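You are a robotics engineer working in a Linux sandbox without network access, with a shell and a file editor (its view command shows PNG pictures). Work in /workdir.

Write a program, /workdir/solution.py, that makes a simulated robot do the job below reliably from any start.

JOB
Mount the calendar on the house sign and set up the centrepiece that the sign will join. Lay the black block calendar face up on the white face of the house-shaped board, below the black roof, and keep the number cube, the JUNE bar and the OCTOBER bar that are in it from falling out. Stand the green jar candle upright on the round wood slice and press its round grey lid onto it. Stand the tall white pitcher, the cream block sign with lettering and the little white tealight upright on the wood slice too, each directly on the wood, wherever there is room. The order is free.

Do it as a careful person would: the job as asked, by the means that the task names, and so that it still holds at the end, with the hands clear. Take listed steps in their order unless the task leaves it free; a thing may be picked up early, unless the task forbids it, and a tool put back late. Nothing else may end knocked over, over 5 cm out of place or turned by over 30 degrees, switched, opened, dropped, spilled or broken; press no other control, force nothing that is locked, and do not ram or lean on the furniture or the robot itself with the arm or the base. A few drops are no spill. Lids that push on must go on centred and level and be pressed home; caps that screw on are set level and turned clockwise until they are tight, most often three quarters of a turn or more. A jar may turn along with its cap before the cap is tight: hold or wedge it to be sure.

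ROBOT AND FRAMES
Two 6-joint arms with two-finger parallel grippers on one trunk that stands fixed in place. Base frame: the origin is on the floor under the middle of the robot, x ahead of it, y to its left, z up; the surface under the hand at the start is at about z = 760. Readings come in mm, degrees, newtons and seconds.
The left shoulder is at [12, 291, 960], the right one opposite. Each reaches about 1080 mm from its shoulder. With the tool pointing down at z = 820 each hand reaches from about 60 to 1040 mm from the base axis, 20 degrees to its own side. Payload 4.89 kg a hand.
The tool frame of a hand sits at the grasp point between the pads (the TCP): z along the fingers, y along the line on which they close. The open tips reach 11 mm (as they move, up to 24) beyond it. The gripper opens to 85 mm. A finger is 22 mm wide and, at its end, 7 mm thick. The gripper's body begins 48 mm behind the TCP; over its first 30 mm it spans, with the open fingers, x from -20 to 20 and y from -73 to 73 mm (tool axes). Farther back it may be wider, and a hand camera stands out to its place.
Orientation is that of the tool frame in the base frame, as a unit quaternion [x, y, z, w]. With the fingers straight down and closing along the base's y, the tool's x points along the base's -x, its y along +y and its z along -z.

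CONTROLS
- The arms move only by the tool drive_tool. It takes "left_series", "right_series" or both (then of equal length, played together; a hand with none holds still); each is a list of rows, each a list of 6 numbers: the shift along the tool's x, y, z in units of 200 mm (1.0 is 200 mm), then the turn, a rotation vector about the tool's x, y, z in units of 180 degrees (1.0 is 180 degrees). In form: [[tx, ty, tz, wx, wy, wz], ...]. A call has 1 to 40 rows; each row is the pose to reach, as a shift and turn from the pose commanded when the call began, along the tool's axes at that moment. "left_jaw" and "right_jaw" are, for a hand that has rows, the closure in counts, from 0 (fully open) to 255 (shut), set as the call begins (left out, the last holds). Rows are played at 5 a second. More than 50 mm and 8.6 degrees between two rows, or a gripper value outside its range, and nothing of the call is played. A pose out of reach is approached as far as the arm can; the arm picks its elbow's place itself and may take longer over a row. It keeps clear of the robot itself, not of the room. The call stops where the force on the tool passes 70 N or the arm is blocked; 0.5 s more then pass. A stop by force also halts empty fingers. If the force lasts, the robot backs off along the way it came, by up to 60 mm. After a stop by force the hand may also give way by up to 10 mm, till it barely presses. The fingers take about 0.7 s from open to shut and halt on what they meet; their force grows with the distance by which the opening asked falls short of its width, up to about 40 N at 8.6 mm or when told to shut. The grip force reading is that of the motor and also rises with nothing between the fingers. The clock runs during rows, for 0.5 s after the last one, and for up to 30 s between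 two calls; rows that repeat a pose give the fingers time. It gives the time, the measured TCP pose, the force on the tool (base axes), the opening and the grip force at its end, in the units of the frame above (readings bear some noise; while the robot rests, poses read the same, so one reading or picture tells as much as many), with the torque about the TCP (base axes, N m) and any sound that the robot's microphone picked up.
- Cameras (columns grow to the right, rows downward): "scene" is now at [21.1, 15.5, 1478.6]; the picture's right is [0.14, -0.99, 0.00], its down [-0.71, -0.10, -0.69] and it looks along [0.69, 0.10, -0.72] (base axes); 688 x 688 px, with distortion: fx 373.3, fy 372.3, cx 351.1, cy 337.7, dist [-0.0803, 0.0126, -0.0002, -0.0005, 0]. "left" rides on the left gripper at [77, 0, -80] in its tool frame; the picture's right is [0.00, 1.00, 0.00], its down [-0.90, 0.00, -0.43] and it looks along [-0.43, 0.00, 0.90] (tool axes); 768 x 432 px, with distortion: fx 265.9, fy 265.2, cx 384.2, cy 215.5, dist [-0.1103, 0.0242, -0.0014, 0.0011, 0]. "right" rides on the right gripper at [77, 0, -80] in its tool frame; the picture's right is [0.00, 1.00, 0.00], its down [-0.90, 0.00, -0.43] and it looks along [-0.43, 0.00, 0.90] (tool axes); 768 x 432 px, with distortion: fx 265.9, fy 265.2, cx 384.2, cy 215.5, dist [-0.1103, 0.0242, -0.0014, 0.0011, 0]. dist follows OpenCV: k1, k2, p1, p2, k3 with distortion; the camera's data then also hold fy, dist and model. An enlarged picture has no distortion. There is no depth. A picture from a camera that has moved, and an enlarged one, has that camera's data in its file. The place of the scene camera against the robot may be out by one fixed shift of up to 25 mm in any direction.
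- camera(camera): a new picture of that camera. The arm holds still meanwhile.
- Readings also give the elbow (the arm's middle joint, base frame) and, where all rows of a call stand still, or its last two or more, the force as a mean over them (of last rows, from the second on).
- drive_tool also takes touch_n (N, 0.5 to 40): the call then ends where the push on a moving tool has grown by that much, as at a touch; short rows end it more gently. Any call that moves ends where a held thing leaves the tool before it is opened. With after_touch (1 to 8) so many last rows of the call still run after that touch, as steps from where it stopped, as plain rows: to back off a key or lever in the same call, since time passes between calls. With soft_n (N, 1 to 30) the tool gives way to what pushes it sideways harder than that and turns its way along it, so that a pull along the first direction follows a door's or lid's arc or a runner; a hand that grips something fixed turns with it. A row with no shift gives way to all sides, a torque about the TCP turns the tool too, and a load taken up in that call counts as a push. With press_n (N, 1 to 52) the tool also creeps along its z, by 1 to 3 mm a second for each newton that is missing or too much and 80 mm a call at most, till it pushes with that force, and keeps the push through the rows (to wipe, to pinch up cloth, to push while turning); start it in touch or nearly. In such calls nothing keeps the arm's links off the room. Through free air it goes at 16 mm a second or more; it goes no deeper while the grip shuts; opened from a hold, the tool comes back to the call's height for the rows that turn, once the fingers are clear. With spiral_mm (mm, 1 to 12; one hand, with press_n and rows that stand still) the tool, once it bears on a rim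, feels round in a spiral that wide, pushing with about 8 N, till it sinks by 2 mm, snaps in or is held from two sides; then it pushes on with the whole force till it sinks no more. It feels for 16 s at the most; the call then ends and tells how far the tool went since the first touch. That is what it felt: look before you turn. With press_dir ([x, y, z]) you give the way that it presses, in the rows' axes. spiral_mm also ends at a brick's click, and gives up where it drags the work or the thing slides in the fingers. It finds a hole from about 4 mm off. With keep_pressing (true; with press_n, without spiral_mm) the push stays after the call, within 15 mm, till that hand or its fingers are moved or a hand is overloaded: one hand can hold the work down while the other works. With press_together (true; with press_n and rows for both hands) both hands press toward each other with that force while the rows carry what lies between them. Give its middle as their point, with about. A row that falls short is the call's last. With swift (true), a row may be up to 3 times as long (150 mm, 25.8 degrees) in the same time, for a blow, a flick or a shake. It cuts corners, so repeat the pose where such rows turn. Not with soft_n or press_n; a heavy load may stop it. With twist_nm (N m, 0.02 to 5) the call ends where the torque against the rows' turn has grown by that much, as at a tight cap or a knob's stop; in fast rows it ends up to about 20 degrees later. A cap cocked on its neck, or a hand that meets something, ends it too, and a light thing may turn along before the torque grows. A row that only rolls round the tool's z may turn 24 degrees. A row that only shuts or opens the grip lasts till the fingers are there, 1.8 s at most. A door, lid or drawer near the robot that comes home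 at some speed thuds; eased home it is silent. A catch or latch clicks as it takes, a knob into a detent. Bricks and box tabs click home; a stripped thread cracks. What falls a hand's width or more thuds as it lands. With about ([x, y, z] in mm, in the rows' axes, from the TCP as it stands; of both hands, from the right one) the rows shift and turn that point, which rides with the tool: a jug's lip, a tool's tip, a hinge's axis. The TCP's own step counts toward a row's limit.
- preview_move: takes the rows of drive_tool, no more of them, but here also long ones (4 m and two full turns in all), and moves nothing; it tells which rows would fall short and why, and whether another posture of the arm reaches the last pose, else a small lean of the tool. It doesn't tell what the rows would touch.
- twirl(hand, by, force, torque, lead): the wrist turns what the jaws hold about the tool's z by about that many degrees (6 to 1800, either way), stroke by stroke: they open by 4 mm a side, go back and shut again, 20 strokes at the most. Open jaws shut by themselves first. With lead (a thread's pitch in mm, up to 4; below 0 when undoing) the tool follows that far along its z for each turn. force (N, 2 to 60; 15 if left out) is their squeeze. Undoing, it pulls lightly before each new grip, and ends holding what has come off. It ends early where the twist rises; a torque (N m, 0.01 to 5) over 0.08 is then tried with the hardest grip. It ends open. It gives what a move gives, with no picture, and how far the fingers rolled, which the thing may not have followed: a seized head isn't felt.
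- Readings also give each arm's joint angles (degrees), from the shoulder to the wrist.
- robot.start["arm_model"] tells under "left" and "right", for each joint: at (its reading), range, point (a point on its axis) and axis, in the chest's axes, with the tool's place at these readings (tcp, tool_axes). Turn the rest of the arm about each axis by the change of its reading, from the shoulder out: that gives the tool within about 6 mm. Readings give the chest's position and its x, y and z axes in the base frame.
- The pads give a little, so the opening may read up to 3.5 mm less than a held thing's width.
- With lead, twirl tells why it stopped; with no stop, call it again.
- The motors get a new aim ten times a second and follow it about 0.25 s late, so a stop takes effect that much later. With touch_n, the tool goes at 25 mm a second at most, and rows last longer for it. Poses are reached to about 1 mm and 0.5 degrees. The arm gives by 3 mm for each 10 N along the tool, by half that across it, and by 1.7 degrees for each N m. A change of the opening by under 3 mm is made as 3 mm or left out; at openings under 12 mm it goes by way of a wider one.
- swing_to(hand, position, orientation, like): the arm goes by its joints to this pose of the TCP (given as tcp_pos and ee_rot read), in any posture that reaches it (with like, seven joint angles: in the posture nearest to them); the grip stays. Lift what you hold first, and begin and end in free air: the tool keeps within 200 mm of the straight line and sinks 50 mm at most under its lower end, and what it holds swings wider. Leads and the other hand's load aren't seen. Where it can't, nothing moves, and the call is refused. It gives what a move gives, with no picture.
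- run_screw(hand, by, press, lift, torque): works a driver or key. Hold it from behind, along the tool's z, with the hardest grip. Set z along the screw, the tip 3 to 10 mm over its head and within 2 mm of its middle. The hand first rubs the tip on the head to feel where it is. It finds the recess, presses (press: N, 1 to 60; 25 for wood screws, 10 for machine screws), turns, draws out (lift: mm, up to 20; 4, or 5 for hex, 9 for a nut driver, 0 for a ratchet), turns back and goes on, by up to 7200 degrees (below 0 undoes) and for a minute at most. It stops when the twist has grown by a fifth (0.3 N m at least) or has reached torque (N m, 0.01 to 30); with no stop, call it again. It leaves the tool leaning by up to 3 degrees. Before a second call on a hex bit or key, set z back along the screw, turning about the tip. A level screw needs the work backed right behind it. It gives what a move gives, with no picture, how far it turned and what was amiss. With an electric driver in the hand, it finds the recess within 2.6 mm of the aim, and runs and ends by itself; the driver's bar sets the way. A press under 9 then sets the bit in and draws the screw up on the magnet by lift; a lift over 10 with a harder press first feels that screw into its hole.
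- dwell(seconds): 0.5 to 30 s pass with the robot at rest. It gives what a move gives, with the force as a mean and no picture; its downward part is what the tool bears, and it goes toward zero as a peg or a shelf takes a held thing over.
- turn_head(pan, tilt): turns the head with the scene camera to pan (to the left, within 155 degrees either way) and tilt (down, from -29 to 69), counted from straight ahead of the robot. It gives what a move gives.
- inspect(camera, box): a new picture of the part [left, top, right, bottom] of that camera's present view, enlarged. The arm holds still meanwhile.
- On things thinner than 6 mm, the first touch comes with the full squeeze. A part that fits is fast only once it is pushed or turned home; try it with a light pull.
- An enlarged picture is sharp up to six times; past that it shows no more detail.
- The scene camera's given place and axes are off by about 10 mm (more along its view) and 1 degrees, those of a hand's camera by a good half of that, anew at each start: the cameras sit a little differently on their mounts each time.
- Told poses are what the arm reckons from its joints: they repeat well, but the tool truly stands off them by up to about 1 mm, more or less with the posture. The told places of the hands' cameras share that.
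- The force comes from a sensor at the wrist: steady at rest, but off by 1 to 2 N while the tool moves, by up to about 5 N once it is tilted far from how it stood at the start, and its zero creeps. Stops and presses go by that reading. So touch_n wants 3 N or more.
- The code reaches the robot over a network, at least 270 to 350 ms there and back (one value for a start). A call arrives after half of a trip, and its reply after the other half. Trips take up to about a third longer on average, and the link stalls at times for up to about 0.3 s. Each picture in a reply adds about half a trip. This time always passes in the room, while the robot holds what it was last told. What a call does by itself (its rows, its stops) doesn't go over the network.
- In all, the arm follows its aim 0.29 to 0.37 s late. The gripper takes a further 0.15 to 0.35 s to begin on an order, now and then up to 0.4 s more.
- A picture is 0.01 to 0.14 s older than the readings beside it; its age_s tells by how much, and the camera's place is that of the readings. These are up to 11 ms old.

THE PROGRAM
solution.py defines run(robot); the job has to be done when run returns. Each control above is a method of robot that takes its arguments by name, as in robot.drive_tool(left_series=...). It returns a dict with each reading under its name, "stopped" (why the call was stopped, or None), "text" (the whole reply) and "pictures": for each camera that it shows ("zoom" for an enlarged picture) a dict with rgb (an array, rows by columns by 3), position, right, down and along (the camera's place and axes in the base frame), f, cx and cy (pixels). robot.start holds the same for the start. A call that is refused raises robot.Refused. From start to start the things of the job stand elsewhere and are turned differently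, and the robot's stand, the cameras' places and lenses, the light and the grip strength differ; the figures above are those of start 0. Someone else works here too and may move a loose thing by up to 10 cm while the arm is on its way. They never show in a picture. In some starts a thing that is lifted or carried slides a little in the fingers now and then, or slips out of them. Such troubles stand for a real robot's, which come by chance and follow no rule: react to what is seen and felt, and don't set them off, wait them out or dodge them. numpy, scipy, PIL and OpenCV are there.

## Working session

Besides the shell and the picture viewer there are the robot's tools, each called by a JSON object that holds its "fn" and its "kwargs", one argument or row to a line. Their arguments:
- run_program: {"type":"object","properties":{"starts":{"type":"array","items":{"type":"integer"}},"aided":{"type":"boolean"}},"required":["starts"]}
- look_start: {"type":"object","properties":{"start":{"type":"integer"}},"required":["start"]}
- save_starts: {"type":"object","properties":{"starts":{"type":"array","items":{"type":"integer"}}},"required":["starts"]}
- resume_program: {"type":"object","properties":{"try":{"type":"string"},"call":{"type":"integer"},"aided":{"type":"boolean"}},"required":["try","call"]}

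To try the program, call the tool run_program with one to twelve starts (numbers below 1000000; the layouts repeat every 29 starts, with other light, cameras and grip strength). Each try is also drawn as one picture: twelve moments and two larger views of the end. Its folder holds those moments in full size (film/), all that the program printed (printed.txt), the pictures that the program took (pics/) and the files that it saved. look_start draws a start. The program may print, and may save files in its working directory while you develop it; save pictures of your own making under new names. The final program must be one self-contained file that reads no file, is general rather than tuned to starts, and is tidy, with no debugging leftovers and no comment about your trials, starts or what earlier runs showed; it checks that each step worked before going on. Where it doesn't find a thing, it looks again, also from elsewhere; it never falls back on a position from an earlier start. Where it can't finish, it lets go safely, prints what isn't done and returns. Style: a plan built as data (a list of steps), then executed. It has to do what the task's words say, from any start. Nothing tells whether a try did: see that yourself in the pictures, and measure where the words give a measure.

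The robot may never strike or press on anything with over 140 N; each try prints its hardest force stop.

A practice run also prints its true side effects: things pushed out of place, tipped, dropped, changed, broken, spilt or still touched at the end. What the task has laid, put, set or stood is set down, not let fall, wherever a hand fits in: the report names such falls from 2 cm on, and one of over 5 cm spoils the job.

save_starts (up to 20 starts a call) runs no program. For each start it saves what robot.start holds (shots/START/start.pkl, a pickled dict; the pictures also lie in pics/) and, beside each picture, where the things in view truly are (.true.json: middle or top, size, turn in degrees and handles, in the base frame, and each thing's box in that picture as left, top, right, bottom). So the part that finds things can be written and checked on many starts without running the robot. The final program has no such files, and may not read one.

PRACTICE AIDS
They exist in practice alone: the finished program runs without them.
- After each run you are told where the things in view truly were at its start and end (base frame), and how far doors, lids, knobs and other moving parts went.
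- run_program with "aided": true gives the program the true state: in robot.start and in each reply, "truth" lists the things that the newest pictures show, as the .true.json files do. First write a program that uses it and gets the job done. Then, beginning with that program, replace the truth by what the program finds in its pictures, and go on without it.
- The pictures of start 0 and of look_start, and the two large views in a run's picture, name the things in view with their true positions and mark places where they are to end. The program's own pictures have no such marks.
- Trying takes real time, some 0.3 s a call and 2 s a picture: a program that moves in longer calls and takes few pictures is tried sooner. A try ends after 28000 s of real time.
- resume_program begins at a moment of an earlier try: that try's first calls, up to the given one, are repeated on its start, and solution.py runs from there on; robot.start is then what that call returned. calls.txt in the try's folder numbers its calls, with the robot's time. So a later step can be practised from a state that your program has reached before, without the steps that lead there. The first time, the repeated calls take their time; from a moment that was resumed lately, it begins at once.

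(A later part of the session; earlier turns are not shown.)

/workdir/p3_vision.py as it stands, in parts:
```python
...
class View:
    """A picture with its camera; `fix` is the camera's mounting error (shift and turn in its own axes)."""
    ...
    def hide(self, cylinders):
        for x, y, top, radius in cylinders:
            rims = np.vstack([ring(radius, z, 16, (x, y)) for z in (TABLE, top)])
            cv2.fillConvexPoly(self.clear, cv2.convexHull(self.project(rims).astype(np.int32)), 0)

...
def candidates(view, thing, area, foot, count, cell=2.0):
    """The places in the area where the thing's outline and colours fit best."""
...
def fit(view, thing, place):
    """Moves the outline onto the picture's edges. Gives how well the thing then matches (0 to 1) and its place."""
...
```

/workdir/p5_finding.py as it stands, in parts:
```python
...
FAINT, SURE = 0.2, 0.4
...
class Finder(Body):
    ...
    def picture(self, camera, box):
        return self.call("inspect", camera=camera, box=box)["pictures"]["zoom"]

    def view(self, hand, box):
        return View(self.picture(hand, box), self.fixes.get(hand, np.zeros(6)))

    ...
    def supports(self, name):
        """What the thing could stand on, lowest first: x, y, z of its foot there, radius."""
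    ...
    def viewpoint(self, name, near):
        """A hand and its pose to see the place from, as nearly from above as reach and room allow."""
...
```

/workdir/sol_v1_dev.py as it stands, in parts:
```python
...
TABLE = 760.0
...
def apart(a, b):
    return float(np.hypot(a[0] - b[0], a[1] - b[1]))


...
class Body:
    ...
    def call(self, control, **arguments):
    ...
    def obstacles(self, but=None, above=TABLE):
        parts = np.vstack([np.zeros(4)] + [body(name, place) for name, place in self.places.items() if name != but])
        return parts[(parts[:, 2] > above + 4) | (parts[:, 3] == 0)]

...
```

```bash
cd /workdir && cat p3_vision.py p4_motion.py
```

```text
# ---------------------------------------------------------------- seeing

class View:
    """A picture with its camera; `fix` is the camera's mounting error (shift and turn in its own axes)."""

    def __init__(self, picture, fix=np.zeros(6), on_hand=True):
        told = Rotation.from_matrix(np.column_stack([picture["right"], picture["down"], picture["along"]]))
        self.axes = (told * Rotation.from_rotvec(fix[3:], degrees=True)).as_matrix()
        self.eye = np.asarray(picture["position"], float) + told.apply(fix[:3])
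        self.focal, self.middle = picture["f"], np.array([picture["cx"], picture["cy"]]) - 0.5
        self.rgb = picture["rgb"]
        rows, columns = np.indices(self.rgb.shape[:2])
        right, down = (columns - self.middle[0]) / self.focal, (rows - self.middle[1]) / self.focal
        past_fingers = (down < 0.155) | ((abs(right) < 0.29) & (down < 0.6))
        self.clear = (past_fingers | (not on_hand)).astype(np.uint8)

    def rays(self, pixels):
        rays = np.c_[(pixels - self.middle) / self.focal, np.ones(len(pixels))]
        return rays / np.linalg.norm(rays, axis=1, keepdims=True)

    def project(self, points):
        local = (points - self.eye) @ self.axes
        pixels = self.middle + self.focal * local[..., :2] / np.maximum(local[..., 2:], 1e-3)
        return np.clip(pixels, -9999, 9999).astype(np.float32)

    def hide(self, cylinders):
        for x, y, top, radius in cylinders:
            rims = np.vstack([ring(radius, z, 16, (x, y)) for z in (TABLE, top)])
            cv2.fillConvexPoly(self.clear, cv2.convexHull(self.project(rims).astype(np.int32)), 0)

    @cached_property
    def tones(self):
        """Log brightness, redness and yellowness, each counted from the white of the table."""
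        rgb = np.log(cv2.GaussianBlur(self.rgb.astype(np.float32), (0, 0), 0.8) + 15)
        tones = rgb @ np.array([[1 / 3, 1, 0.5], [1 / 3, -1, 0.5], [1 / 3, 0, -1]], np.float32)
        some = tones[::4, ::4].reshape(-1, 3)
        some = some[some[:, 0] > np.percentile(some[:, 0], 60)]
        some = some[some[:, 2] < np.percentile(some[:, 2], 10) + 0.05]
        return tones - np.median(some, axis=0)

    def sample(self, points):
        """Tones at a 2-d array of points, and whether they are shown."""
        pixels = self.project(points)
        return (cv2.remap(self.tones, pixels, None, cv2.INTER_LINEAR, borderMode=cv2.BORDER_REPLICATE),
                cv2.remap(self.clear, pixels, None, cv2.INTER_NEAREST) > 0)

    def plane(self, xs, ys, z):
        return self.sample(np.stack(np.meshgrid(xs, ys, [z], indexing="ij"), -1)[:, :, 0])


TONE_WEIGHTS = np.array([1.0, 1.5, 1.5], np.float32)
COLOURS = {  # lowest and highest brightness, redness and yellowness
    "dark": ((-9, -0.2, -0.25), (-0.85, 0.2, 0.25)),
    "pale": ((-0.5, -0.06, -0.07), (9, 0.06, 0.11)),
    "grey": ((-0.7, -0.05, -0.06), (0.1, -0.005, -0.005)),
    "wax": ((-0.5, 0.0, 0.01), (9, 0.035, 0.05)),
    "enamel": ((-0.6, 0.005, 0.025), (9, 0.045, 0.07)),
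    "cream": ((-0.5, 0.015, 0.062), (9, 0.065, 0.15)),
    "green": ((-1.6, -0.4, 0.22), (0, -0.02, 2)),
    "sapwood": ((-0.8, 0.07, 0.18), (0.1, 0.2, 0.4)),
}


def colour_fit(tones, colour):
    low, high = np.array(COLOURS[colour], np.float32)
    outside = np.maximum(low - tones, tones - high) / np.array([0.2, 0.025, 0.025], np.float32)
    return np.clip(1 - outside.max(-1), 0, 1)


def edge_field(tones, shown):
    """Each pixel's edge direction as a complex number of twice its angle, of length near 1 on any clear edge."""
    dx, dy = (cv2.Sobel(tones * TONE_WEIGHTS, cv2.CV_32F, *order) / 8 for order in ((0, 1), (1, 0)))
    power = (dx * dx + dy * dy).sum(-1)
    floor = 0.005 ** 2 + 3 * np.percentile(power[shown], 35)
    field = np.stack([(dx * dx - dy * dy).sum(-1), 2 * (dx * dy).sum(-1)], -1) * (shown / (power + floor))[..., None]
    return cv2.GaussianBlur(field.astype(np.float32), (0, 0), 0.9).view(np.complex64)[..., 0]


def candidates(view, thing, area, foot, count, cell=2.0):
    """The places in the area where the thing's outline and colours fit best."""
    pad = int(thing.radius / cell) + 2
    xs, ys = (np.arange(low - pad * cell, high + pad * cell, cell) for low, high in area.T)
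    size = len(xs) - 2 * pad, len(ys) - 2 * pad
    planes = {z: view.plane(xs, ys, foot + z) for z in {*thing.outline[:, 2], *(p[0, 2] for _, p in thing.colours)}}
    if not all(shown.any() for _, shown in planes.values()):
        return []
    fields = {z: edge_field(*planes[z]) for z in set(thing.outline[:, 2])}
    maps = [colour_fit(planes[p[0, 2]][0], colour) * planes[p[0, 2]][1] for colour, p in thing.colours]

    def window(image, point):
        i, j = np.rint(point[:2] / cell).astype(int) + pad
        return image[i:i + size[0], j:j + size[1]]

    best, best_yaw = np.zeros(size, np.float32), np.zeros(size)
    outline = thing.outline[::max(1, len(thing.outline) // 60)]
    for yaw in np.arange(0, thing.period or 1, 5):
        phases = np.exp(-2j * np.radians(outline[:, 4] + yaw)).astype(np.complex64)
        score = sum(window(fields[p[2]], q) * phase
                    for p, q, phase in zip(outline, turned(outline[:, :3], yaw), phases)).real / len(outline)
        score = np.maximum(score, 0)
        for image, (_, points) in zip(maps, thing.colours):
            score *= 0.2 + 0.8 * sum(window(image, p) for p in turned(points, yaw)) / len(points)
        best_yaw[score > best] = yaw
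        best = np.maximum(best, score)
    found = []
    while len(found) < count and best.max() > 0.05:
        i, j = np.unravel_index(best.argmax(), size)
        found.append((float(best[i, j]), np.array([xs[i + pad], ys[j + pad], foot, best_yaw[i, j]])))
        best[max(0, i - 6):i + 7, max(0, j - 6):j + 7] = 0
    return found


def fit(view, thing, place):
    """Moves the outline onto the picture's edges. Gives how well the thing then matches (0 to 1) and its place."""
    place, outline = np.array(place, float), thing.outline
    for reach in (6.0, 3.0, 1.8, 1.5):
        normal, points = direction(outline[:, 4] + place[3]), to_world(place, outline[:, :3])
        facing = ((view.eye - points) * normal).sum(1) > 0
        points[facing, 2] = place[2] + outline[facing, 3]
        offsets = np.linspace(-reach, reach, 25)
        lines = points[:, None] + offsets[:, None] * normal[:, None]
        (before, _), (middle, shown), (after, _) = (view.sample(lines + side * np.cross(normal, UP)[:, None])
                                                    for side in (-1, 0, 1))
        slope = np.gradient((before + middle + after) / 3 * TONE_WEIGHTS, offsets, axis=1)
        across = np.linalg.norm(slope, axis=2) * (slope[..., 0] * outline[:, 5:] <= 0)
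        along = np.linalg.norm((after - before) / 2 * TONE_WEIGHTS, axis=2)
        peaks = np.pad((across[:, 1:-1] > across[:, :-2]) & (across[:, 1:-1] >= across[:, 2:]), ((0, 0), (1, 1)))
        pick = np.arange(len(outline)), (np.sqrt(across) * peaks * np.exp(-(offsets / reach) ** 2)).argmax(1)
        shown = shown.all(1)
        found = shown & peaks[pick] & (across[pick] > 0.008)
        if found.sum() < 12:
            return 0.0, place
        wanted, normal = offsets[pick[1]][found], normal[found]
        arm = np.cross(points[found] - place[:3], normal)[:, 2] * np.pi / 180 if thing.period else np.ones(len(wanted))
        matrix, weight = np.c_[normal[:, :2], arm], np.ones(len(wanted))
        for _ in range(8):
            change = np.linalg.solve((matrix.T * weight) @ matrix + 0.05 * np.eye(3), (matrix.T * weight) @ wanted)
            miss = wanted - matrix @ change
            weight = 1 / (1 + (4 * miss / reach) ** 2)
        place += [change[0], change[1], 0, change[2] if thing.period else 0]
    blur = max(0.8, 1.2 * np.linalg.norm(view.eye - place[:3]) / view.focal)
    across, along = across[pick][found] ** 2, along[pick][found] ** 2
    clarity = np.maximum(across - along, 0) / (across + along + 0.012 ** 2)
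    match = clarity[abs(miss) < blur].sum() / max(shown.sum(), 0.6 * len(outline))
    for colour, points in thing.colours:
        tones, shown = view.sample(to_world(place, points)[None])
        match *= (colour_fit(tones, colour) * shown).sum() / max(shown.sum(), 0.5 * shown.size)
    return float(match), place


def calibrate(pictures):
    """The mounting error of a hand camera that makes rays to the same spots meet."""
    sift, spotted = cv2.SIFT_create(1500, contrastThreshold=0.02), []
    for picture in pictures:
        keys, marks = sift.detectAndCompute(cv2.cvtColor(picture["rgb"], cv2.COLOR_RGB2GRAY), None)
        spotted.append((View(picture).rays(np.array([key.pt for key in keys]) - 0.25), marks))
    pairs = [(i, j, spotted[i][0][m.queryIdx], spotted[j][0][m.trainIdx])
             for i in range(len(pictures)) for j in range(i)
             for m, other in cv2.BFMatcher().knnMatch(spotted[i][1], spotted[j][1], k=2)
             if m.distance < 0.8 * other.distance]
    first, second, first_rays, second_rays = map(np.array, zip(*pairs))

    def meeting(fix):
        views = [View(picture, fix) for picture in pictures]
        axes, eyes = np.array([v.axes for v in views]), np.array([v.eye for v in views])
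        a, b = np.einsum("nij,nj->ni", axes[first], first_rays), np.einsum("nij,nj->ni", axes[second], second_rays)
        across, base = np.cross(a, b), eyes[second] - eyes[first]
        sine = np.linalg.norm(across, axis=1) + 1e-9
        depth = (np.cross(base, b) * across).sum(1) / sine ** 2
        return (base * across).sum(1) / sine, eyes[first, 2] + depth * a[:, 2], sine

    fix = np.zeros(6)
    miss, height, sine = meeting(fix)
    likely = (abs(miss) < 30) & (abs(height - TABLE - 40) < 100) & (sine > 0.1)
    for scale in (3.0, 0.5):
        fix = least_squares(lambda f: np.r_[meeting(f)[0][likely], f[:3] / 16, f[3:] / 2], fix,
                            loss="cauchy", f_scale=scale).x
    if (abs(meeting(fix)[0][likely]) < 1).sum() < 100:
        raise Trouble("too few spots match between the pictures")
    return fix


# ---------------------------------------------------------------- moving

class Body:
    """The robot, what it knows of the table, and moves that keep clear of what it knows."""

    def __init__(self, robot):
        self.robot, self.now = robot, robot.start
        chest = np.array(robot.start["chest position"])
        self.arms = {hand: Arm(robot.start["arm_model"][hand], chest) for hand in SIDE}
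        self.places = {}
        self.lid_fast = False

    def call(self, control, **arguments):
        try:
            reply = getattr(self.robot, control)(**arguments)
        except self.robot.Refused as refusal:
            raise Trouble(f"{control} was refused: {refusal}") from None
        heard = " ".join(line for line in reply["text"].splitlines() if line.startswith("heard"))
        if "snap" in heard or "pop" in heard:
            self.lid_fast = heard.rfind("snap") > heard.rfind("pop")
        if "left_tcp_pos" in reply:
            self.now = reply
        return reply

    def pose(self, hand):
        axes = Rotation.from_quat(self.now[hand + "_ee_rot"]).as_matrix()
        angles = Rotation.from_matrix(axes @ FINGERS_DOWN).as_euler("ZYX", degrees=True) * [1, -1, 1]
        return self.arms[hand].unwound(np.r_[self.now[hand + "_tcp_pos"], angles])

    def force(self, hand):
        return np.array(self.now[hand + "_contact_force"])

    def opening(self, hand):
        return self.now[hand + "_gripper_width"]

    def drive(self, paths, step=45.0, turn=8.0, ease=False, rest=0, jaw=None, **options):
        """Leads each hand through its waypoints. Gives the reason if the move was stopped on the way."""
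        hands = list(paths)
        waypoints = np.stack([[self.pose(hand), *paths[hand]] for hand in hands], 1)
        poses = resample(waypoints, step, turn, ease)
        poses = np.concatenate([poses, poses[[-1] * rest]])
        if jaw is not None:
            options.update({hand + "_jaw": int(round(255 * (1 - jaw / OPEN))) for hand in hands})
        while len(poses) > 1:
            count = min(40, int(np.cumprod(abs(poses[1:, :, 3] - poses[0, :, 3]).max(1) < 150).sum()))
            for k, hand in enumerate(hands):
                origin, rows = tool_axes(poses[0, k]), poses[1:count + 1, k]
                turns = Rotation.from_matrix(origin.T @ tool_axes(rows)).as_rotvec(degrees=True)
                options[hand + "_series"] = np.c_[(rows[:, :3] - poses[0, k, :3]) @ origin / 200, turns / 180].tolist()
            stopped = self.call("drive_tool", **options)["stopped"]
            if stopped:
                return stopped
            poses = poses[count:]
        return None

    def move(self, paths, **options):
        stopped = self.drive(paths, **options)
        if stopped:
            raise Trouble(stopped)

    def settle(self, goals, within=0.7):
        """Takes out what is left of the error after a move."""
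        for _ in range(3):
            if all(np.abs(self.pose(hand) - goal).max() < within for hand, goal in goals.items()):
                return
            self.move({hand: [goal] for hand, goal in goals.items()}, step=10, rest=1)

    def set_jaws(self, hands, opening):
        self.move({hand: [self.pose(hand)] for hand in hands}, jaw=opening, rest=4)

    def obstacles(self, but=None, above=TABLE):
        parts = np.vstack([np.zeros(4)] + [body(name, place) for name, place in self.places.items() if name != but])
        return parts[(parts[:, 2] > above + 4) | (parts[:, 3] == 0)]

    def clearance(self, hand, waypoints, opening, obstacles, floor=TABLE):
        """The least room that hand and arm have along the waypoints; very negative if out of reach."""
        reached, centres, radii = self.arms[hand].posture(resample(np.atleast_2d(waypoints), 20, 8), opening)
        if not reached.all():
            return -999.0
        across = np.linalg.norm(centres[..., None, :2] - obstacles[:, :2], axis=-1) - obstacles[:, 3]
        room = (gap(across, centres[..., 2:] - obstacles[:, 2]) - radii[:, None]).min()
        return float(min(room, (centres[:, 8:, 2] - radii[8:]).min() - floor))

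    def travel(self, hand, goal):
        """Takes the open, empty hand to a pose, over whatever stands in the way."""
        arm, start, obstacles = self.arms[hand], self.pose(hand), self.obstacles()
        goal = arm.unwound(goal)

        def aloft(pose, z):
            pose = at_height(pose, max(z, pose[2]))
            inward = np.r_[direction(bearing(arm.base - pose[:3])), 0, 0, 0]
            steps = [pose + inward * distance for distance in range(0, 300, 20)]
            return steps[int(arm.posture(steps, OPEN)[0].argmax())]

        routes = [[goal]] + [[aloft(start, z), aloft(goal, z), goal] for z in TABLE + np.array([150, 240, 330, 420])]
        rooms = [self.clearance(hand, resample([start, *route], 20, 8)[1:], OPEN, obstacles) for route in routes]
        enough = min(30, max(rooms) - 1)
        if enough < -3:
            raise Trouble(f"the {hand} hand finds no free way")
        self.move({hand: next(route for route, room in zip(routes, rooms) if room >= enough)}, jaw=OPEN)

    def park(self, hand):
        spot = np.array([330, 620 * SIDE[hand], TABLE + 420])
        goal = np.r_[spot, self.arms[hand].outward(spot), 0, 0]
        if np.abs(self.pose(hand) - goal).max() > 10:
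            self.travel(hand, goal)

    def park_both(self):
        for hand in SIDE:
            self.park(hand)

    def use_only(self, hand):
        self.park("left" if hand == "right" else "right")
```

```bash
cd /workdir && cat p5_finding.py p7_plan.py dev.py build.sh
```

```text
# ---------------------------------------------------------------- finding

FAR_BOX, NEAR_BOX = [158, 0, 610, 254], [200, 70, 568, 330]
CALIBRATION_VIEWS = (  # spot on the table (left hand's side), distance, heading from straight out, tilt
    (680, 0, 430, 80, -7), (800, 80, 520, 45, 15), (750, 40, 450, 0, 10), (500, 110, 460, 0, -22),
    (580, 60, 520, -35, -7), (620, 80, 440, -85, -18), (760, 100, 440, -60, 12))
FAINT, SURE = 0.2, 0.4
LID_SEAT = 85.0


def aimed(target, distance, heading, tilt):
    """The hand pose that has the target in the middle of the far box."""
    sight = tool_axes([0, 0, 0, heading, tilt, 0]) @ (HAND_CAMERA + distance * np.array([-0.122, 0, 0.993]))
    return np.r_[target - sight, heading, tilt, 0]


class Finder(Body):
    """Keeps `places` up to date by looking."""

    def __init__(self, robot):
        super().__init__(robot)
        self.fixes, self.last_view, self.overview = {}, {}, []

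    def picture(self, camera, box):
        return self.call("inspect", camera=camera, box=box)["pictures"]["zoom"]

    def view(self, hand, box):
        return View(self.picture(hand, box), self.fixes.get(hand, np.zeros(6)))

    def calibrated(self, hand):
        return hand in self.fixes

    def calibrate_camera(self, hand):
        self.move({each: [at_height(self.pose(each), max(self.pose(each)[2], TABLE + 360))] for each in SIDE})
        self.use_only(hand)
        pictures = []
        for x, y, distance, heading, tilt in CALIBRATION_VIEWS:
            target = np.array([x, y * SIDE[hand], TABLE])
            self.travel(hand, aimed(target, distance, self.arms[hand].outward(target) + heading * SIDE[hand], tilt))
            pictures.append(self.picture(hand, FAR_BOX))
        self.fixes[hand] = calibrate(pictures)

    def look_round(self):
        """Views of the whole table from the head."""
        self.park_both()
        scene, views = self.robot.start["pictures"]["scene"], []
        box = [float(scene[middle] + side * 0.46 * scene["f"]) for side in (-1, 1) for middle in ("cx", "cy")]
        for pan in (-34, 34, 0):
            self.call("turn_head", pan=pan, tilt=43)
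            views.append(View(self.picture("scene", box), on_hand=False))
        return views

    def supports(self, name):
        """What the thing could stand on, lowest first: x, y, z of its foot there, radius."""
        found = [[0, 0, TABLE, np.inf]]
        if name not in ("house", "slice"):
            for other in (other for other in ("house", "slice") if other in self.places):
                found.append(body(other, self.places[other])[0] - [0, 0, 0, 15])
        if name == "lid" and "jar" in self.places:
            found.append(np.r_[self.places["jar"][:3] + LID_SEAT * UP, 30])
        return np.array(found)

    def locate(self, view, name, near):
        """How well the thing is seen near this place, and where."""
        thing, supports, found = THINGS[name], self.supports(name), [(0.0, near)]
        area = near[:2] + np.array([[-140], [140]])
        for *_, foot, _ in (s for s in supports if apart(s, near) < s[3] + 200):
            for score, place in candidates(view, thing, area, foot, 3):
                quality, place = fit(view, thing, place)
                if foot == max(s[2] for s in supports if apart(s, place) < s[3]):
                    found.append((score * quality, place))
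        return max(found, key=lambda entry: entry[0])

    def viewpoint(self, name, near):
        """A hand and its pose to see the place from, as nearly from above as reach and room allow."""
        thing, obstacles = THINGS[name], self.obstacles()
        target = near[:3] + thing.height * UP
        hands = sorted(SIDE, key=lambda hand: apart(self.arms[hand].base, target))
        for tilt, further, hand, turn in product((-7, 3, 13, 23, 33, 43), (0, 80, 160), hands, (0, 45, -45)):
            pose = aimed(target, max(260, 2.4 * thing.radius) + further, self.arms[hand].outward(target) + turn, tilt)
            if self.clearance(hand, pose, OPEN, obstacles) > 30:
                return hand, pose
        return None, None

    def look(self, name, near):
        """Looks for the thing near a place, and again from over it where it lies off to one side."""
        for _ in range(3):
            hand, pose = self.viewpoint(name, near)
            if hand is None:
                return False
            self.use_only(hand)
            self.travel(hand, pose)
            view = self.view(hand, FAR_BOX)
            match, place = self.locate(view, name, near)
            if match < FAINT or apart(place, near) < 50:
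                if match > SURE:
                    self.places[name], self.last_view[name] = place, view
                return match > SURE
            near = place
        return False

    def guesses(self, name):
        """Where the thing was last, then what the head camera suggests, then the whole table bit by bit."""
        if name in self.places:
            yield self.places[name]
            self.overview = []
        for _ in range(2):
            self.overview = self.overview or self.look_round()
            found = [entry for view, support in product(self.overview, self.supports(name))
                     for entry in candidates(view, THINGS[name], WORK_AREA, support[2], 3, cell=3.0)]
            tried = []
            for _, place in sorted(found, key=lambda entry: -entry[0]):
                if len(tried) < 3 and all(apart(place, other) > 80 for other in tried):
                    tried.append(place)
                    yield place
            self.overview = []
        for x, y in product((500, 730, 960), range(-600, 601, 240)):
            yield np.array([x, y, TABLE, 0.0])

    def find(self, name):
        if name == "jar" and self.lid_is_on():
            name = "lid"
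        if not any(self.look(name, near) for near in self.guesses(name)):
            raise Blocked(f"the {name} is not to be seen")

    def known(self, name):
        return name in self.places

    def lid_is_on(self):
        return self.known("lid") and self.known("jar") and self.places["lid"][2] == self.places["jar"][2] + LID_SEAT

    def check_again(self, hand, name, place):
        """A last look from over the thing. Gives its place, unless it is no longer there."""
        quality, seen = fit(self.view(hand, NEAR_BOX), THINGS[name], place)
        if quality < 0.55 or apart(seen, place) > 5:
            raise Trouble(f"the {name} is no longer where it was")
        return seen


# ---------------------------------------------------------------- the plan

@dataclass(frozen=True)
class Step:
    what: str
    holds: Callable
    do: Callable
    arguments: tuple = ()


def put_step(what, name, support, spot, yaws=ANY_YAW, within=14):
    return Step(what, Worker.is_put, Worker.put, (name, support, spot, yaws, within))


PLAN = [
    *(Step(f"calibrate the {hand} hand's camera", Worker.calibrated, Worker.calibrate_camera, (hand,))
      for hand in SIDE),
    *(Step(f"find the {name}", Worker.known, Worker.find, (name,))
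      for name in ("pitcher", "slice", "house", "calendar", "jar", "sign", "lid", "tealight")),
    put_step("lay the calendar on the house sign", "calendar", "house", (0, 3), (0,), within=5),
    put_step("stand the block sign on the wood slice", "sign", "slice", (-82, 22), (-90, 90)),
    put_step("stand the tealight on the wood slice", "tealight", "slice", (-65, -88)),
    put_step("stand the jar candle on the wood slice", "jar", "slice", (35, -72)),
    Step("lay the lid on the jar", Worker.lid_is_laid, Worker.lay_lid),
    Step("press the lid home", Worker.lid_is_fast, Worker.press_lid),
    put_step("stand the pitcher on the wood slice", "pitcher", "slice", (35, 70)),
]
ROUNDS, TRIES = 3, 6


def carry_out(worker, step):
    """Checks the step and does it until it holds. Gives whether it holds and whether it had to be done."""
    for attempt in range(TRIES + 1):
        try:
            if step.holds(worker, *step.arguments):
                return True, attempt > 0
            if attempt < TRIES:
                step.do(worker, *step.arguments)
        except Trouble as trouble:
            print(f"{step.what}: {trouble}")
            if isinstance(trouble, Blocked):
                break
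    return False, True


def work_through(worker):
    """Takes the steps in order; one that fails waits until another has changed something.

    Gives the steps that do not hold, and whether any work was needed.
    """
    pending, waiting, begun, any_work = list(PLAN), [], Counter(), False
    while pending:
        step = pending.pop(0)
        begun[step] += 1
        holds, worked = carry_out(worker, step)
        any_work |= worked
        if not holds:
            waiting.append(step)
        elif worked:
            pending = [other for other in waiting if begun[other] < ROUNDS] + pending
            waiting = [other for other in waiting if other not in pending]
    return waiting, any_work


def run(robot):
    worker = Worker(robot)
    for _ in range(ROUNDS):
        undone, any_work = work_through(worker)
        if not any_work:
            break
    try:
        worker.park_both()
    except Trouble as trouble:
        print(f"draw the hands back: {trouble}")
    print("Not done: " + "; ".join(step.what for step in undone) if undone else "All done.")


# ======== development harness (not part of the final program)
import pickle, time, functools, builtins, traceback
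np.set_printoptions(precision=1, suppress=True, linewidth=200)
_LOG = []; _W = []; _PICS = []
def log(*a):
    t = _W[0].now['t'] if _W else 0
    with open('log.txt', 'a') as f: f.write(f'[{t:6.1f} #{len(_LOG)}] ' + ' '.join(str(x) for x in a) + '\n')
def print(*a):
    builtins.print(f"[{_W[0].now['t']:.0f}]", *a); log('PRINT', *a)
def _wrap(cls, name, show):
    f = getattr(cls, name)
    def g(self, *a, **k):
        r = f(self, *a, **k); show(self, r, *a, **k); return r
    setattr(cls, name, g)
def _before(cls, name, show):
    f = getattr(cls, name)
    def g(self, *a, **k):
        show(self, *a, **k); return f(self, *a, **k)
    setattr(cls, name, g)
def _call(self, r, control, **k):
    if not _W: _W.append(self)
    _LOG.append(control)
    if control == 'drive_tool':
        hs = [h for h in SIDE if h + '_series' in k]
        opt = {x: y for x, y in k.items() if 'series' not in x}
        heard = [l for l in r['text'].splitlines() if l.startswith('heard')]
        log('   drive', len(k[hs[0] + '_series']), opt, *[f"{h[0]} {self.pose(h)} F{self.force(h)} w{self.opening(h)}" for h in hs], r['stopped'] or '', *heard)
    if control == 'inspect': _PICS.append((len(_LOG), k['camera'], r['pictures']['zoom']))
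_wrap(Body, 'call', _call)
_wrap(Finder, 'locate', lambda s, r, v, n, near: log('locate', n, 'pic', len(_PICS), f'{r[0]:.2f}', r[1], 'near', near))
_before(Worker, 'transfer', lambda s, n, h, g, pick, route, put: log('TRANSFER', n, h, pick, '->', put, 'w', g.width, 'z', round(route[0][2] - g.pose[2] - 760)))
def _check(self, hand, name, place, f=Finder.check_again):
    pic = self.picture; keep = []
    self.picture = lambda *a: keep.append(pic(*a)) or keep[-1]
    try: return f(self, hand, name, place)
    finally:
        del self.picture
        if keep:
            q, p = fit(View(keep[0], self.fixes[hand]), THINGS[name], place); log('check', name, 'pic', len(_PICS), f'{q:.2f}', p - place)
Finder.check_again = _check
_run = run
def run(robot):
    try: _run(robot)
    finally:
        if _W:
            log('END', _W[0].places)
            pickle.dump((_PICS, _W[0].fixes), open('pics.pkl', 'wb'))
#!/bin/bash
# ./build.sh [extra dev file appended]
cd /workdir; cat p1_geometry.py p2_things.py p3_vision.py p4_motion.py p5_finding.py p6_handling.py p7_plan.py "$@" > solution.py
```

```bash
cd /workdir && cat p6_handling.py
```

```text
# ---------------------------------------------------------------- handling

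HOVER = 100.0
ROOMY = 20.0
ANY_YAW = tuple(range(0, 360, 15))
PINCH_OPENING, PINCH_TILT, PINCH_HEIGHT, PINCH_SPREAD, PINCH_FORCE = 40.0, 10.0, 26.0, 60.0, 19.0


class Worker(Finder):
    """Picks things up and sets them down."""

    def __init__(self, robot):
        super().__init__(robot)
        self.blocked = []

    def goals(self, support, spot, yaws):
        """Places on the support; the spot is in its own frame on the house and in the base's axes on the slice."""
        origin = self.places[support] + [0, 0, THINGS[support].body[0][3], 0]
        origin[3] *= support == "house"
        return [np.r_[to_world(origin, [*spot, 0]), origin[3] + yaw] for yaw in yaws]

    def is_put(self, name, support, spot, yaws, within):
        self.find(support)
        self.find(name)
        place = self.places[name]
        return any(apart(place, goal) < within and place[2] == goal[2]
                   and abs(wrap(place[3] - goal[3])) * bool(THINGS[name].period) < within
                   for goal in self.goals(support, spot, yaws))

    def put(self, name, support, spot, yaws, _):
        goals = self.goals(support, spot, yaws)
        way = self.way_to(name, goals) or self.way_aside(name, goals)
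        if not way:
            raise Blocked(f"there is no way to take the {name} to the {support}")
        self.transfer(*way)

    def way_to(self, name, goals):
        """The way to one of the goals or, where no grip serves both ends, to the slice, to take the thing anew."""
        place = self.places[name]
        starts = [place] if THINGS[name].period else [np.r_[place[:3], yaw] for yaw in ANY_YAW]
        picks, puts = self.stances(name, starts, picking=True), self.stances(name, goals)
        way = self.best_way(name, picks, puts)
        if not way and picks and name == "calendar" and self.known("slice"):
            stages = [stage for stage in self.goals("slice", (40, 0), ANY_YAW)
                      if self.stances(name, [stage], among=puts)]
            way = self.best_way(name, picks, self.stances(name, stages, among=picks))
        return way

    def way_aside(self, name, goals):
        """The way to set the tall pitcher aside on bare table, so that an arm gets past it to the thing."""
        pitcher = self.places.get("pitcher")
        if name == "pitcher" or pitcher is None or pitcher[2] != TABLE:
            return None
        for distance, angle in product((90, 140, 190), np.arange(0.0, 360, 30)):
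            aside = pitcher + np.r_[distance * direction(angle), 0]
            ground = np.vstack([ring(radius, 0, 36) for radius in (20, 40, 60, 80)]) + aside[:3]
            tones, shown = self.last_view["pitcher"].sample(ground[None])
            hidden = np.linalg.norm(ground - pitcher[:3], axis=1) < 100
            if (hidden | (shown & (colour_fit(tones, "pale") > 0.3))).all():
                self.places["pitcher"] = aside
                frees = self.way_to(name, goals)
                self.places["pitcher"] = pitcher
                if frees and (way := self.way_to("pitcher", [aside])):
                    return way
        return None

    def stances(self, name, places, picking=False, among=None):
        """For each hand and grip, the poses that hold the thing at these places with room, each with its cost."""
        found = {}
        for place in places:
            obstacles = self.obstacles(name, place[2])
            spare = ROOMY if picking else spare_room(name, place, obstacles)
            for hand, grip in product(SIDE, GRIPS[name]) if among is None else among:
                pose = self.arms[hand].unwound(grip.pose_at(place))
                room = min(spare, self.clearance(hand, [pose, backed(pose, HOVER)], grip.wide, obstacles, place[2]))
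                if room > 3:
                    cost = max(0, ROOMY - room) + max(0, 15 - grip.wide + grip.width) / 2
                    cost += abs(pose[4]) / 5 + grip.pose[2] / 8
                    cost += abs(pose[3] - self.arms[hand].outward(pose)) / 40 + apart(pose, self.arms[hand].base) / 100
                    cost += self.clutter(name, pose, grip) if picking else 0
                    found.setdefault((hand, grip), []).append((cost, pose))
        return found

    def clutter(self, name, pose, grip):
        """The cost of finger tips that come down low where the picture shows edges, or where they were blocked."""
        cost = 15 * sum(apart(pose, other) < 15 and abs(wrap(pose[3] - other[3], 180)) < 25 for other in self.blocked)
        if name == "tealight":
            foot = np.r_[self.places[name][:3], pose[3]]
            for side in (-1, 1):
                tip = [[(x, side * (grip.wide / 2 + y), 4) for x in range(-15, 16)] for y in range(14)]
                tones, _ = self.last_view[name].sample(np.array([to_world(foot, row) for row in tip]))
                cost += 200 * np.hypot(*np.gradient(tones[..., 0])).mean()
        return cost

    def best_way(self, name, picks, puts):
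        pairs = [(pick_cost + put_cost + abs(pick[3] - put[3]) / 40, hand, grip, pick, put)
                 for hand, grip in picks if (hand, grip) in puts
                 for (pick_cost, pick), (put_cost, put) in product(picks[hand, grip], puts[hand, grip])]
        pairs = sorted(pairs, key=lambda pair: pair[0])[:12]
        obstacles = self.obstacles(name)
        for height, (_, hand, grip, pick, put), bend in product((45, 70, 110, 140), pairs, (0, 60, -60, 120, -120)):
            middle = (pick + put) / 2 + np.r_[bend * direction(bearing(put - pick) + 90), 0, 0, 0]
            route = [at_height(pose, TABLE + height + grip.pose[2]) for pose in (pick, middle, put)]
            if self.clearance(hand, route, grip.width, obstacles) > 10 and all(
                    spare_room(name, grip.place_of(pose), obstacles) > 10 for pose in resample(route, 15, 10)):
                return name, hand, grip, pick, route, put
        return None

    def transfer(self, name, hand, grip, pick, route, put):
        self.use_only(hand)
        self.travel(hand, backed(pick, HOVER))
        pick = self.arms[hand].unwound(grip.pose_at(self.check_again(hand, name, grip.place_of(pick))))
        route[0] = at_height(pick, route[0][2])
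        try:
            self.take(name, hand, grip, pick)
            self.carry(name, hand, grip, route, put)
        finally:
            self.set_jaws([hand], grip.wide)
            self.move({hand: [backed(self.pose(hand), HOVER)]}, step=20)

    def holding(self, hand, grip):
        return max(2.0, grip.width - 5) < self.opening(hand) < grip.width + 4

    def take(self, name, hand, grip, pick):
        self.move({hand: [backed(pick, 55)]}, step=15, rest=3, jaw=grip.wide)
        self.settle({hand: backed(pick, 55)})
        if self.drive({hand: [pick]}, step=4, touch_n=4):
            self.blocked.append(pick)
            raise Trouble(f"the fingers met something on their way to the {name}")
        self.settle({hand: pick})
        self.set_jaws([hand], grip.squeeze)
        if not self.holding(hand, grip):
            raise Trouble(f"the fingers closed to {self.opening(hand):.0f} mm, not on the {name}")

    def carry(self, name, hand, grip, route, put):
        """Carries the thing low and slowly and sets it down; takes it back if it cannot be set down at the goal."""
        unloaded = self.force(hand)[2]
        try:
            self.move({hand: route[:1]}, step=12, ease=True)
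            self.move({hand: route[1:]}, step=24, turn=6, ease=True)
            self.settle({hand: route[-1]})
            self.set_down(hand, grip, unloaded)
            if not -8 < self.pose(hand)[2] - put[2] < 18:
                raise Trouble(f"the {name} came to rest at the wrong height")
        except Trouble:
            if self.holding(hand, grip):
                self.move({hand: [at_height(self.pose(hand), route[0][2]), route[1], route[0]]}, step=20, turn=5)
                self.set_down(hand, grip, unloaded)
            raise
        finally:
            self.places[name] = self.resting(name, grip.place_of(self.pose(hand)))

    def set_down(self, hand, grip, unloaded):
        weight = float(np.clip(unloaded - self.force(hand)[2], 0, 8))
        lowest = at_height(self.pose(hand), TABLE + grip.pose[2] - 4)
        self.drive({hand: [lowest]}, step=2, touch_n=3 + 0.7 * weight)

    def resting(self, name, place):
        return np.r_[place[:2], max(s[2] for s in self.supports(name) if apart(s, place) < s[3]), place[3]]

    # The lid is wider than the gripper opens: four finger tips, two of each hand, hold it by its edge.

    def pinch_poses(self, centre, axis, spread):
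        return {hand: self.arms[hand].unwound(np.r_[centre + side * spread * direction(axis),
                                                    axis - 90 - 90 * side, PINCH_TILT, 0])
                for hand, side in SIDE.items()}

    def pinch_axis(self, centres):
        """The direction between the two hands that leaves them most room at all these places."""
        def room(axis):
            return min(ROOMY, *(self.clearance(hand, [pose, raised(pose, HOVER)], PINCH_OPENING, self.obstacles("lid"))
                                for centre in centres for spread in (PINCH_SPREAD + 14,)
                                for hand, pose in self.pinch_poses(centre, axis, spread).items()))
        axis = max(np.arange(30.0, 151, 10), key=lambda axis: room(axis) - abs(axis - 90) / 10)
        if room(axis) < 2:
            raise Blocked("there is no room for two hands round the lid")
        return axis

    def pinch_middle(self):
        return (self.pose("left") + self.pose("right"))[:3] / 2

    def pinch_spread(self):
        return apart(self.pose("left"), self.pose("right")) / 2

    def shift_pinch(self, centre, axis, closer=0.0, **options):
        goals = self.pinch_poses(centre, axis, self.pinch_spread() - closer)
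        self.move({hand: [np.r_[goal[:3], self.pose(hand)[3:]]] for hand, goal in goals.items()}, **options)

    def squeeze(self, centre, axis, zero):
        """Brings the hands level with each other round the centre and makes them push with the pinch force."""
        for _ in range(8):
            push = (self.force("left") - self.force("right") - zero) @ direction(axis) / 2
            level = abs(self.pose("left")[2] - self.pose("right")[2]) < 1
            if abs(push - PINCH_FORCE) < 4 and level and np.abs(self.pinch_middle() - centre).max() < 0.8:
                return
            if self.pinch_spread() < PINCH_SPREAD - 4:
                break
            self.shift_pinch(centre, axis, np.clip(0.1 * (PINCH_FORCE - push), -1.5, 1.5), step=3, rest=2)
        else:
            if push > PINCH_FORCE / 2:
                return
        raise Trouble("the lid is not between the fingers")

    def with_lid_pinched(self, tips, goal, action):
        """Closes both hands in on the lid's edge, `tips` over its foot, runs the action and lets go."""
        lid = self.places["lid"]
        centre = lid[:3] + (PINCH_HEIGHT + tips) * UP
        axis = self.pinch_axis([centre] if goal is None else [centre, goal])
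        for hand in ("right", "left"):
            self.travel(hand, self.pinch_poses(centre + HOVER * UP, axis, PINCH_SPREAD + 25)[hand])
        centre[:2] = self.check_again("right", "lid", lid)[:2]
        try:
            above = self.pinch_poses(centre + 30 * UP, axis, PINCH_SPREAD + 14)
            self.move({hand: [pose] for hand, pose in above.items()}, step=15, rest=2, jaw=PINCH_OPENING)
            self.settle(above)
            self.shift_pinch(centre, axis, step=4, touch_n=4)
            self.settle(self.pinch_poses(centre, axis, PINCH_SPREAD + 14))
            zero = self.force("left") - self.force("right")
            self.shift_pinch(centre, axis, 13, step=2, rest=2)
            self.squeeze(centre, axis, zero)
            action(centre, axis, zero)
        finally:
            self.shift_pinch(self.pinch_middle(), axis, -18, step=4)
            self.shift_pinch(self.pinch_middle() + HOVER * UP, axis, -10, step=20)

    def lid_is_laid(self):
        self.find("jar")
        self.find("lid")
        return self.lid_is_on()

    def lay_lid(self):
        if self.places["jar"][2] == TABLE:
            raise Blocked("the jar is not on the slice yet")
        seat = self.places["jar"][:3] + (LID_SEAT + PINCH_HEIGHT) * UP

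        def carry(centre, axis, zero):
            above = seat + 16 * UP
            lifted = np.r_[centre[:2], above[2]]
            for point in (centre + 15 * UP, lifted, (lifted + above) / 2, above):
                self.shift_pinch(point, axis, step=14, ease=True, rest=2)
                self.places["lid"] = self.resting("lid", np.r_[point, 0])
                self.squeeze(point, axis, zero)
            hanging = (self.force("left") + self.force("right"))[2]
            for height in range(8, -5, -2):
                self.shift_pinch(seat + height * UP, axis, step=4, rest=2)
                if (self.force("left") + self.force("right"))[2] - hanging > 3:
                    break

        self.with_lid_pinched(0, seat, carry)

    def lid_is_fast(self):
        return self.lid_fast and self.lid_is_on()

    def press_lid(self):
        """Presses the lid home with shut fingers. A lid that lies off the middle is first brought in line."""
        if not self.lid_is_laid():
            raise Blocked("the lid is not on the jar")
        if apart(self.places["lid"], self.places["jar"]) > 2.5:
            self.centre_lid()
        top = self.places["lid"][:3] + (THINGS["lid"].height + tip_reach(0)) * UP
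        poses = [np.r_[top, self.arms["right"].outward(top) + turn, 0, 0] for turn in (0, 45, -45, 90, -90)]
        pose = max(poses, key=lambda p: min(ROOMY, self.clearance("right", p, 0, self.obstacles(above=top[2]))))
        self.use_only("right")
        self.travel("right", raised(pose, 60))
        try:
            self.move({"right": [raised(pose, 12)]}, step=10, rest=4, jaw=0)
            self.drive({"right": [raised(pose, -5)]}, step=2, touch_n=4)
            self.drive({"right": [self.pose("right")]}, rest=7, press_n=35)
        finally:
            self.move({"right": [raised(pose, HOVER)]}, step=20)
        if not self.lid_fast:
            self.centre_lid()

    def centre_lid(self):
        """Finger tips that span both the lid's edge and the jar's wall push the two into line."""
        def note(*_):
            self.places["jar"][:2] = self.places["lid"][:2] = self.pinch_middle()[:2]

        self.with_lid_pinched(-10, None, note)
```

```bash
cd /workdir && python - <<'EOF'
import re
p=open('p5_finding.py').read()
p=p.replace("FAINT, SURE = 0.2, 0.4","FAINT, SURE = 0.3, 0.62")
old=p[p.index("        scene, views = self.robot.start"):p.index("    def supports(self")]
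new='''        self.call("turn_head", pan=0, tilt=45)
        scene = self.robot.start["pictures"]["scene"]
        half, last = 0.44 * scene["f"], len(scene["rgb"])
        boxes = [np.tile([scene["cx"] + side * half, scene["cy"]], 2) + [-half, -half, half, half] for side in (-1, 0, 1)]
        return [View(self.picture("scene", np.clip(box, 0, last).tolist()), on_hand=False) for box in boxes]

'''
p=p.replace(old,new)
old=p[p.index("        area = near[:2] + np.array([[-140]"):p.index("    def viewpoint(self")]
new='''        area = near[:2] + np.array([[-140], [140]])
        if name in ("house", "slice"):
            view.hide(self.obstacles(name, above=TABLE + thing.height)[1:])
        for *_, foot, _ in (s for s in supports if apart(s, near) < s[3] + 200):
            for _, place in candidates(view, thing, area, foot, 3):
                match, place = fit(view, thing, place)
                if foot == max(s[2] for s in supports if apart(s, place) < s[3]):
                    found.append((match, place))
        return max(found, key=lambda entry: entry[0])

'''
p=p.replace(old,new)
open('p5_finding.py','w').write(p)
EOF
cat collect.py.txt | head -60; cat dat.py; cat /tmp/t7.py; ls runs; cat pics.py
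```

```text
import pickle
CALIBRATION_VIEWS = (  # spot on the table, distance, heading from straight out, tilt
    (680, 0, 430, 80, -7), (800, 80, 520, 45, 15), (750, 40, 450, 0, 10), (500, 110, 460, 0, -22),
    (580, 60, 520, -35, -7), (620, 80, 440, -85, -18), (760, 100, 440, -60, 12))
def aimed(target,distance,heading,tilt):
    pose=np.array([0,0,0,heading,tilt,0.]); ax=tool_axes(pose)
    pose[:3]=target-ax@(HAND_CAMERA+distance*np.array([-0.122,0,0.993])); return pose
def run(robot):
    b=Body(robot); out=[]; T={}
    def note(r):
        for t in r.get('truth',[]): T[t['name']+(' top' if 'top' in t else '')]=t
        return r
    note(robot.start)
    b.move({h:[at_height(b.pose(h),max(b.pose(h)[2],1120))] for h in SIDE})
    b.move({h:[np.r_[330,620*s,1180,b.arms[h].outward([330,620*s]),0,0]] for h,s in SIDE.items()})
    b.call('turn_head',pan=0,tilt=45)
    p=note(b.call('camera',camera='scene'))['pictures']['scene']; v=View(p,on_hand=False)
    for y in (-430,0,430):
        c=v.project(np.array([680,y,800.]))[0]; w=0.44*p['f']; c=np.clip(c,w,688-w)
        out.append(('scene','tile',note(b.call('inspect',camera='scene',box=[float(x) for x in (*(c-w),*(c+w))]))['pictures']['zoom']))
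    N={'block calendar':'calendar','house sign front top':'house','wood slice top':'slice','jar candle':'jar','candle lid':'lid','block sign':'sign','tealight':'tealight','white pitcher':'pitcher'}
    for n,m in N.items():
        t=T[n]; c=np.r_[t.get('centre',t.get('top'))[:2],760,t['yaw']]
        if m=='pitcher': c[:3]=to_world(c,[0,-21,0])
        b.places[m]=c
    def shot(h,tag): out.append((h,tag,b.call('inspect',camera=h,box=[158,0,610,254])['pictures']['zoom']))
    for h,s in SIDE.items():
        arm=b.arms[h]
        for x,y,d,a,t in CALIBRATION_VIEWS:
            tg=np.array([x,y*s,760.]); pose=aimed(tg,d,arm.outward(tg)+a*s,t)
            try: b.travel(h,pose); shot(h,'cal')
            except Trouble as e: print(h,x,y,e)
        for m in (('slice','calendar','pitcher') if s>0 else ('house','tealight','jar','lid','sign')):
            tg=b.places[m][:3]+[0,0,THINGS[m].height]+np.r_[np.random.uniform(-20,20,2),0]
            if m=='house': tg+=turned([0,35,0],b.places[m][3])
            for t in (-7,3,13,23,33):
                pose=aimed(tg,{'slice':420,'house':340,'calendar':300}.get(m,260),arm.outward(tg),t)
                if b.clearance(h,pose,85,b.obstacles())>25: break
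            b.travel(h,pose); shot(h,m)
        b.park(h)
    pickle.dump((out,b.places),open('data.pkl','wb'))
import sys,pickle,glob,time,os; sys.path.insert(0,'/workdir')
import numpy as np
src=''.join(open('/workdir/'+f).read() for f in ('p1_geometry.py','p2_things.py','p3_vision.py'))
exec(src,globals())
def load(s):
    return pickle.load(open(glob.glob(f'/workdir/runs/01[67]_start{s}/data.pkl')[0],'rb'))
def fixes(s):
    f=f'/tmp/fix{s}.pkl'
    if not os.path.exists(f):
        out,pl=load(s); pickle.dump({h:calibrate([p for hh,t,p in out if hh==h and t=='cal']) for h in SIDE},open(f,'wb'))
    return pickle.load(open(f,'rb'))
from dat import *
np.set_printoptions(precision=2,suppress=True,linewidth=220)
names=sys.argv[2:] or list(THINGS)
G={n:[] for n in names}; B={n:[] for n in names}; E={n:[] for n in names}
for s in range(int(sys.argv[1]),12,2):
    out,pl=load(s); F=fixes(s); pl['pitcher'][:3]=to_world(pl['pitcher'],[0,1.6,0])
    for k,(h,t,p) in enumerate(out):
        if h=='scene' or t=='cal': continue
        v=View(p,F[h]); r=v.axes@np.array([0,-0.37,1.]); c=v.eye+r*(780-v.eye[2])/r[2]; d=v.eye[2]-760
        area=c[:2]+np.array([[-1,-1],[1,1]])*min(220,0.7*d)
        for n in names:
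            th=THINGS[n]
            if n in('slice','house') and t not in (n,'calendar'): continue
            best=(0,None)
            for sc,pp in candidates(v,th,area,760,3):
                q,pp=fit(v,th,pp); ok=apart(pp,pl[n])<5 and (not th.period or abs(wrap(pp[3]-pl[n][3],th.period))<6)
                rel=(pp-pl['slice'])[:2]
                if ok: best=max(best,(q,pp),key=lambda x:x[0])
                else: B[n].append((round(q,2),round(sc,2),s,k,t,rel.round().tolist(),round(apart(pp,pl[n]))))
            if t==n:
                G[n].append(round(best[0],2))
                if best[0]: E[n].append(np.r_[turned((best[1]-pl[n])[:3],-pl[n][3])[:2],wrap(best[1][3]-pl[n][3],th.period or 1e-9)])
for n in names:
    print(n,'true',sorted(G[n]),'err',np.mean(E[n],0),np.std(E[n],0))
    print('    far ',*sorted([b for b in B[n] if b[-1]>=25],reverse=True)[:2])
    print('    near',*sorted([b for b in B[n] if b[-1]<25],reverse=True)[:2])
003_start0
004_start0
005_start0
006_start0
007_start0
008_start0
009_start0
010_start0
011_start0
012_start0
013_start0
014_start0
014_start3
014_start4
015_start0
016_start0
016_start1
017_start10
017_start11
017_start2
017_start3
017_start4
017_start5
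017_start6
017_start7
017_start8
017_start9
018_start0
018_start1
import sys,pickle
from PIL import Image,ImageDraw
run=sys.argv[1]; P,F=pickle.load(open(f'/workdir/runs/{run}/pics.pkl','rb')); ks=[int(k) for k in sys.argv[2:]]
cols=min(3,len(ks)); m=Image.new('RGB',(560*cols,400*((len(ks)+cols-1)//cols)))
for n,k in enumerate(ks):
    i=Image.fromarray(P[k-1][2]['rgb']); i.thumbnail((560,400),Image.LANCZOS); ImageDraw.Draw(i).text((3,3),f'{k} {P[k-1][1]}',fill=(255,0,0)); m.paste(i,(560*(n%cols),400*(n//cols)))
m.save('/tmp/m.png')
```

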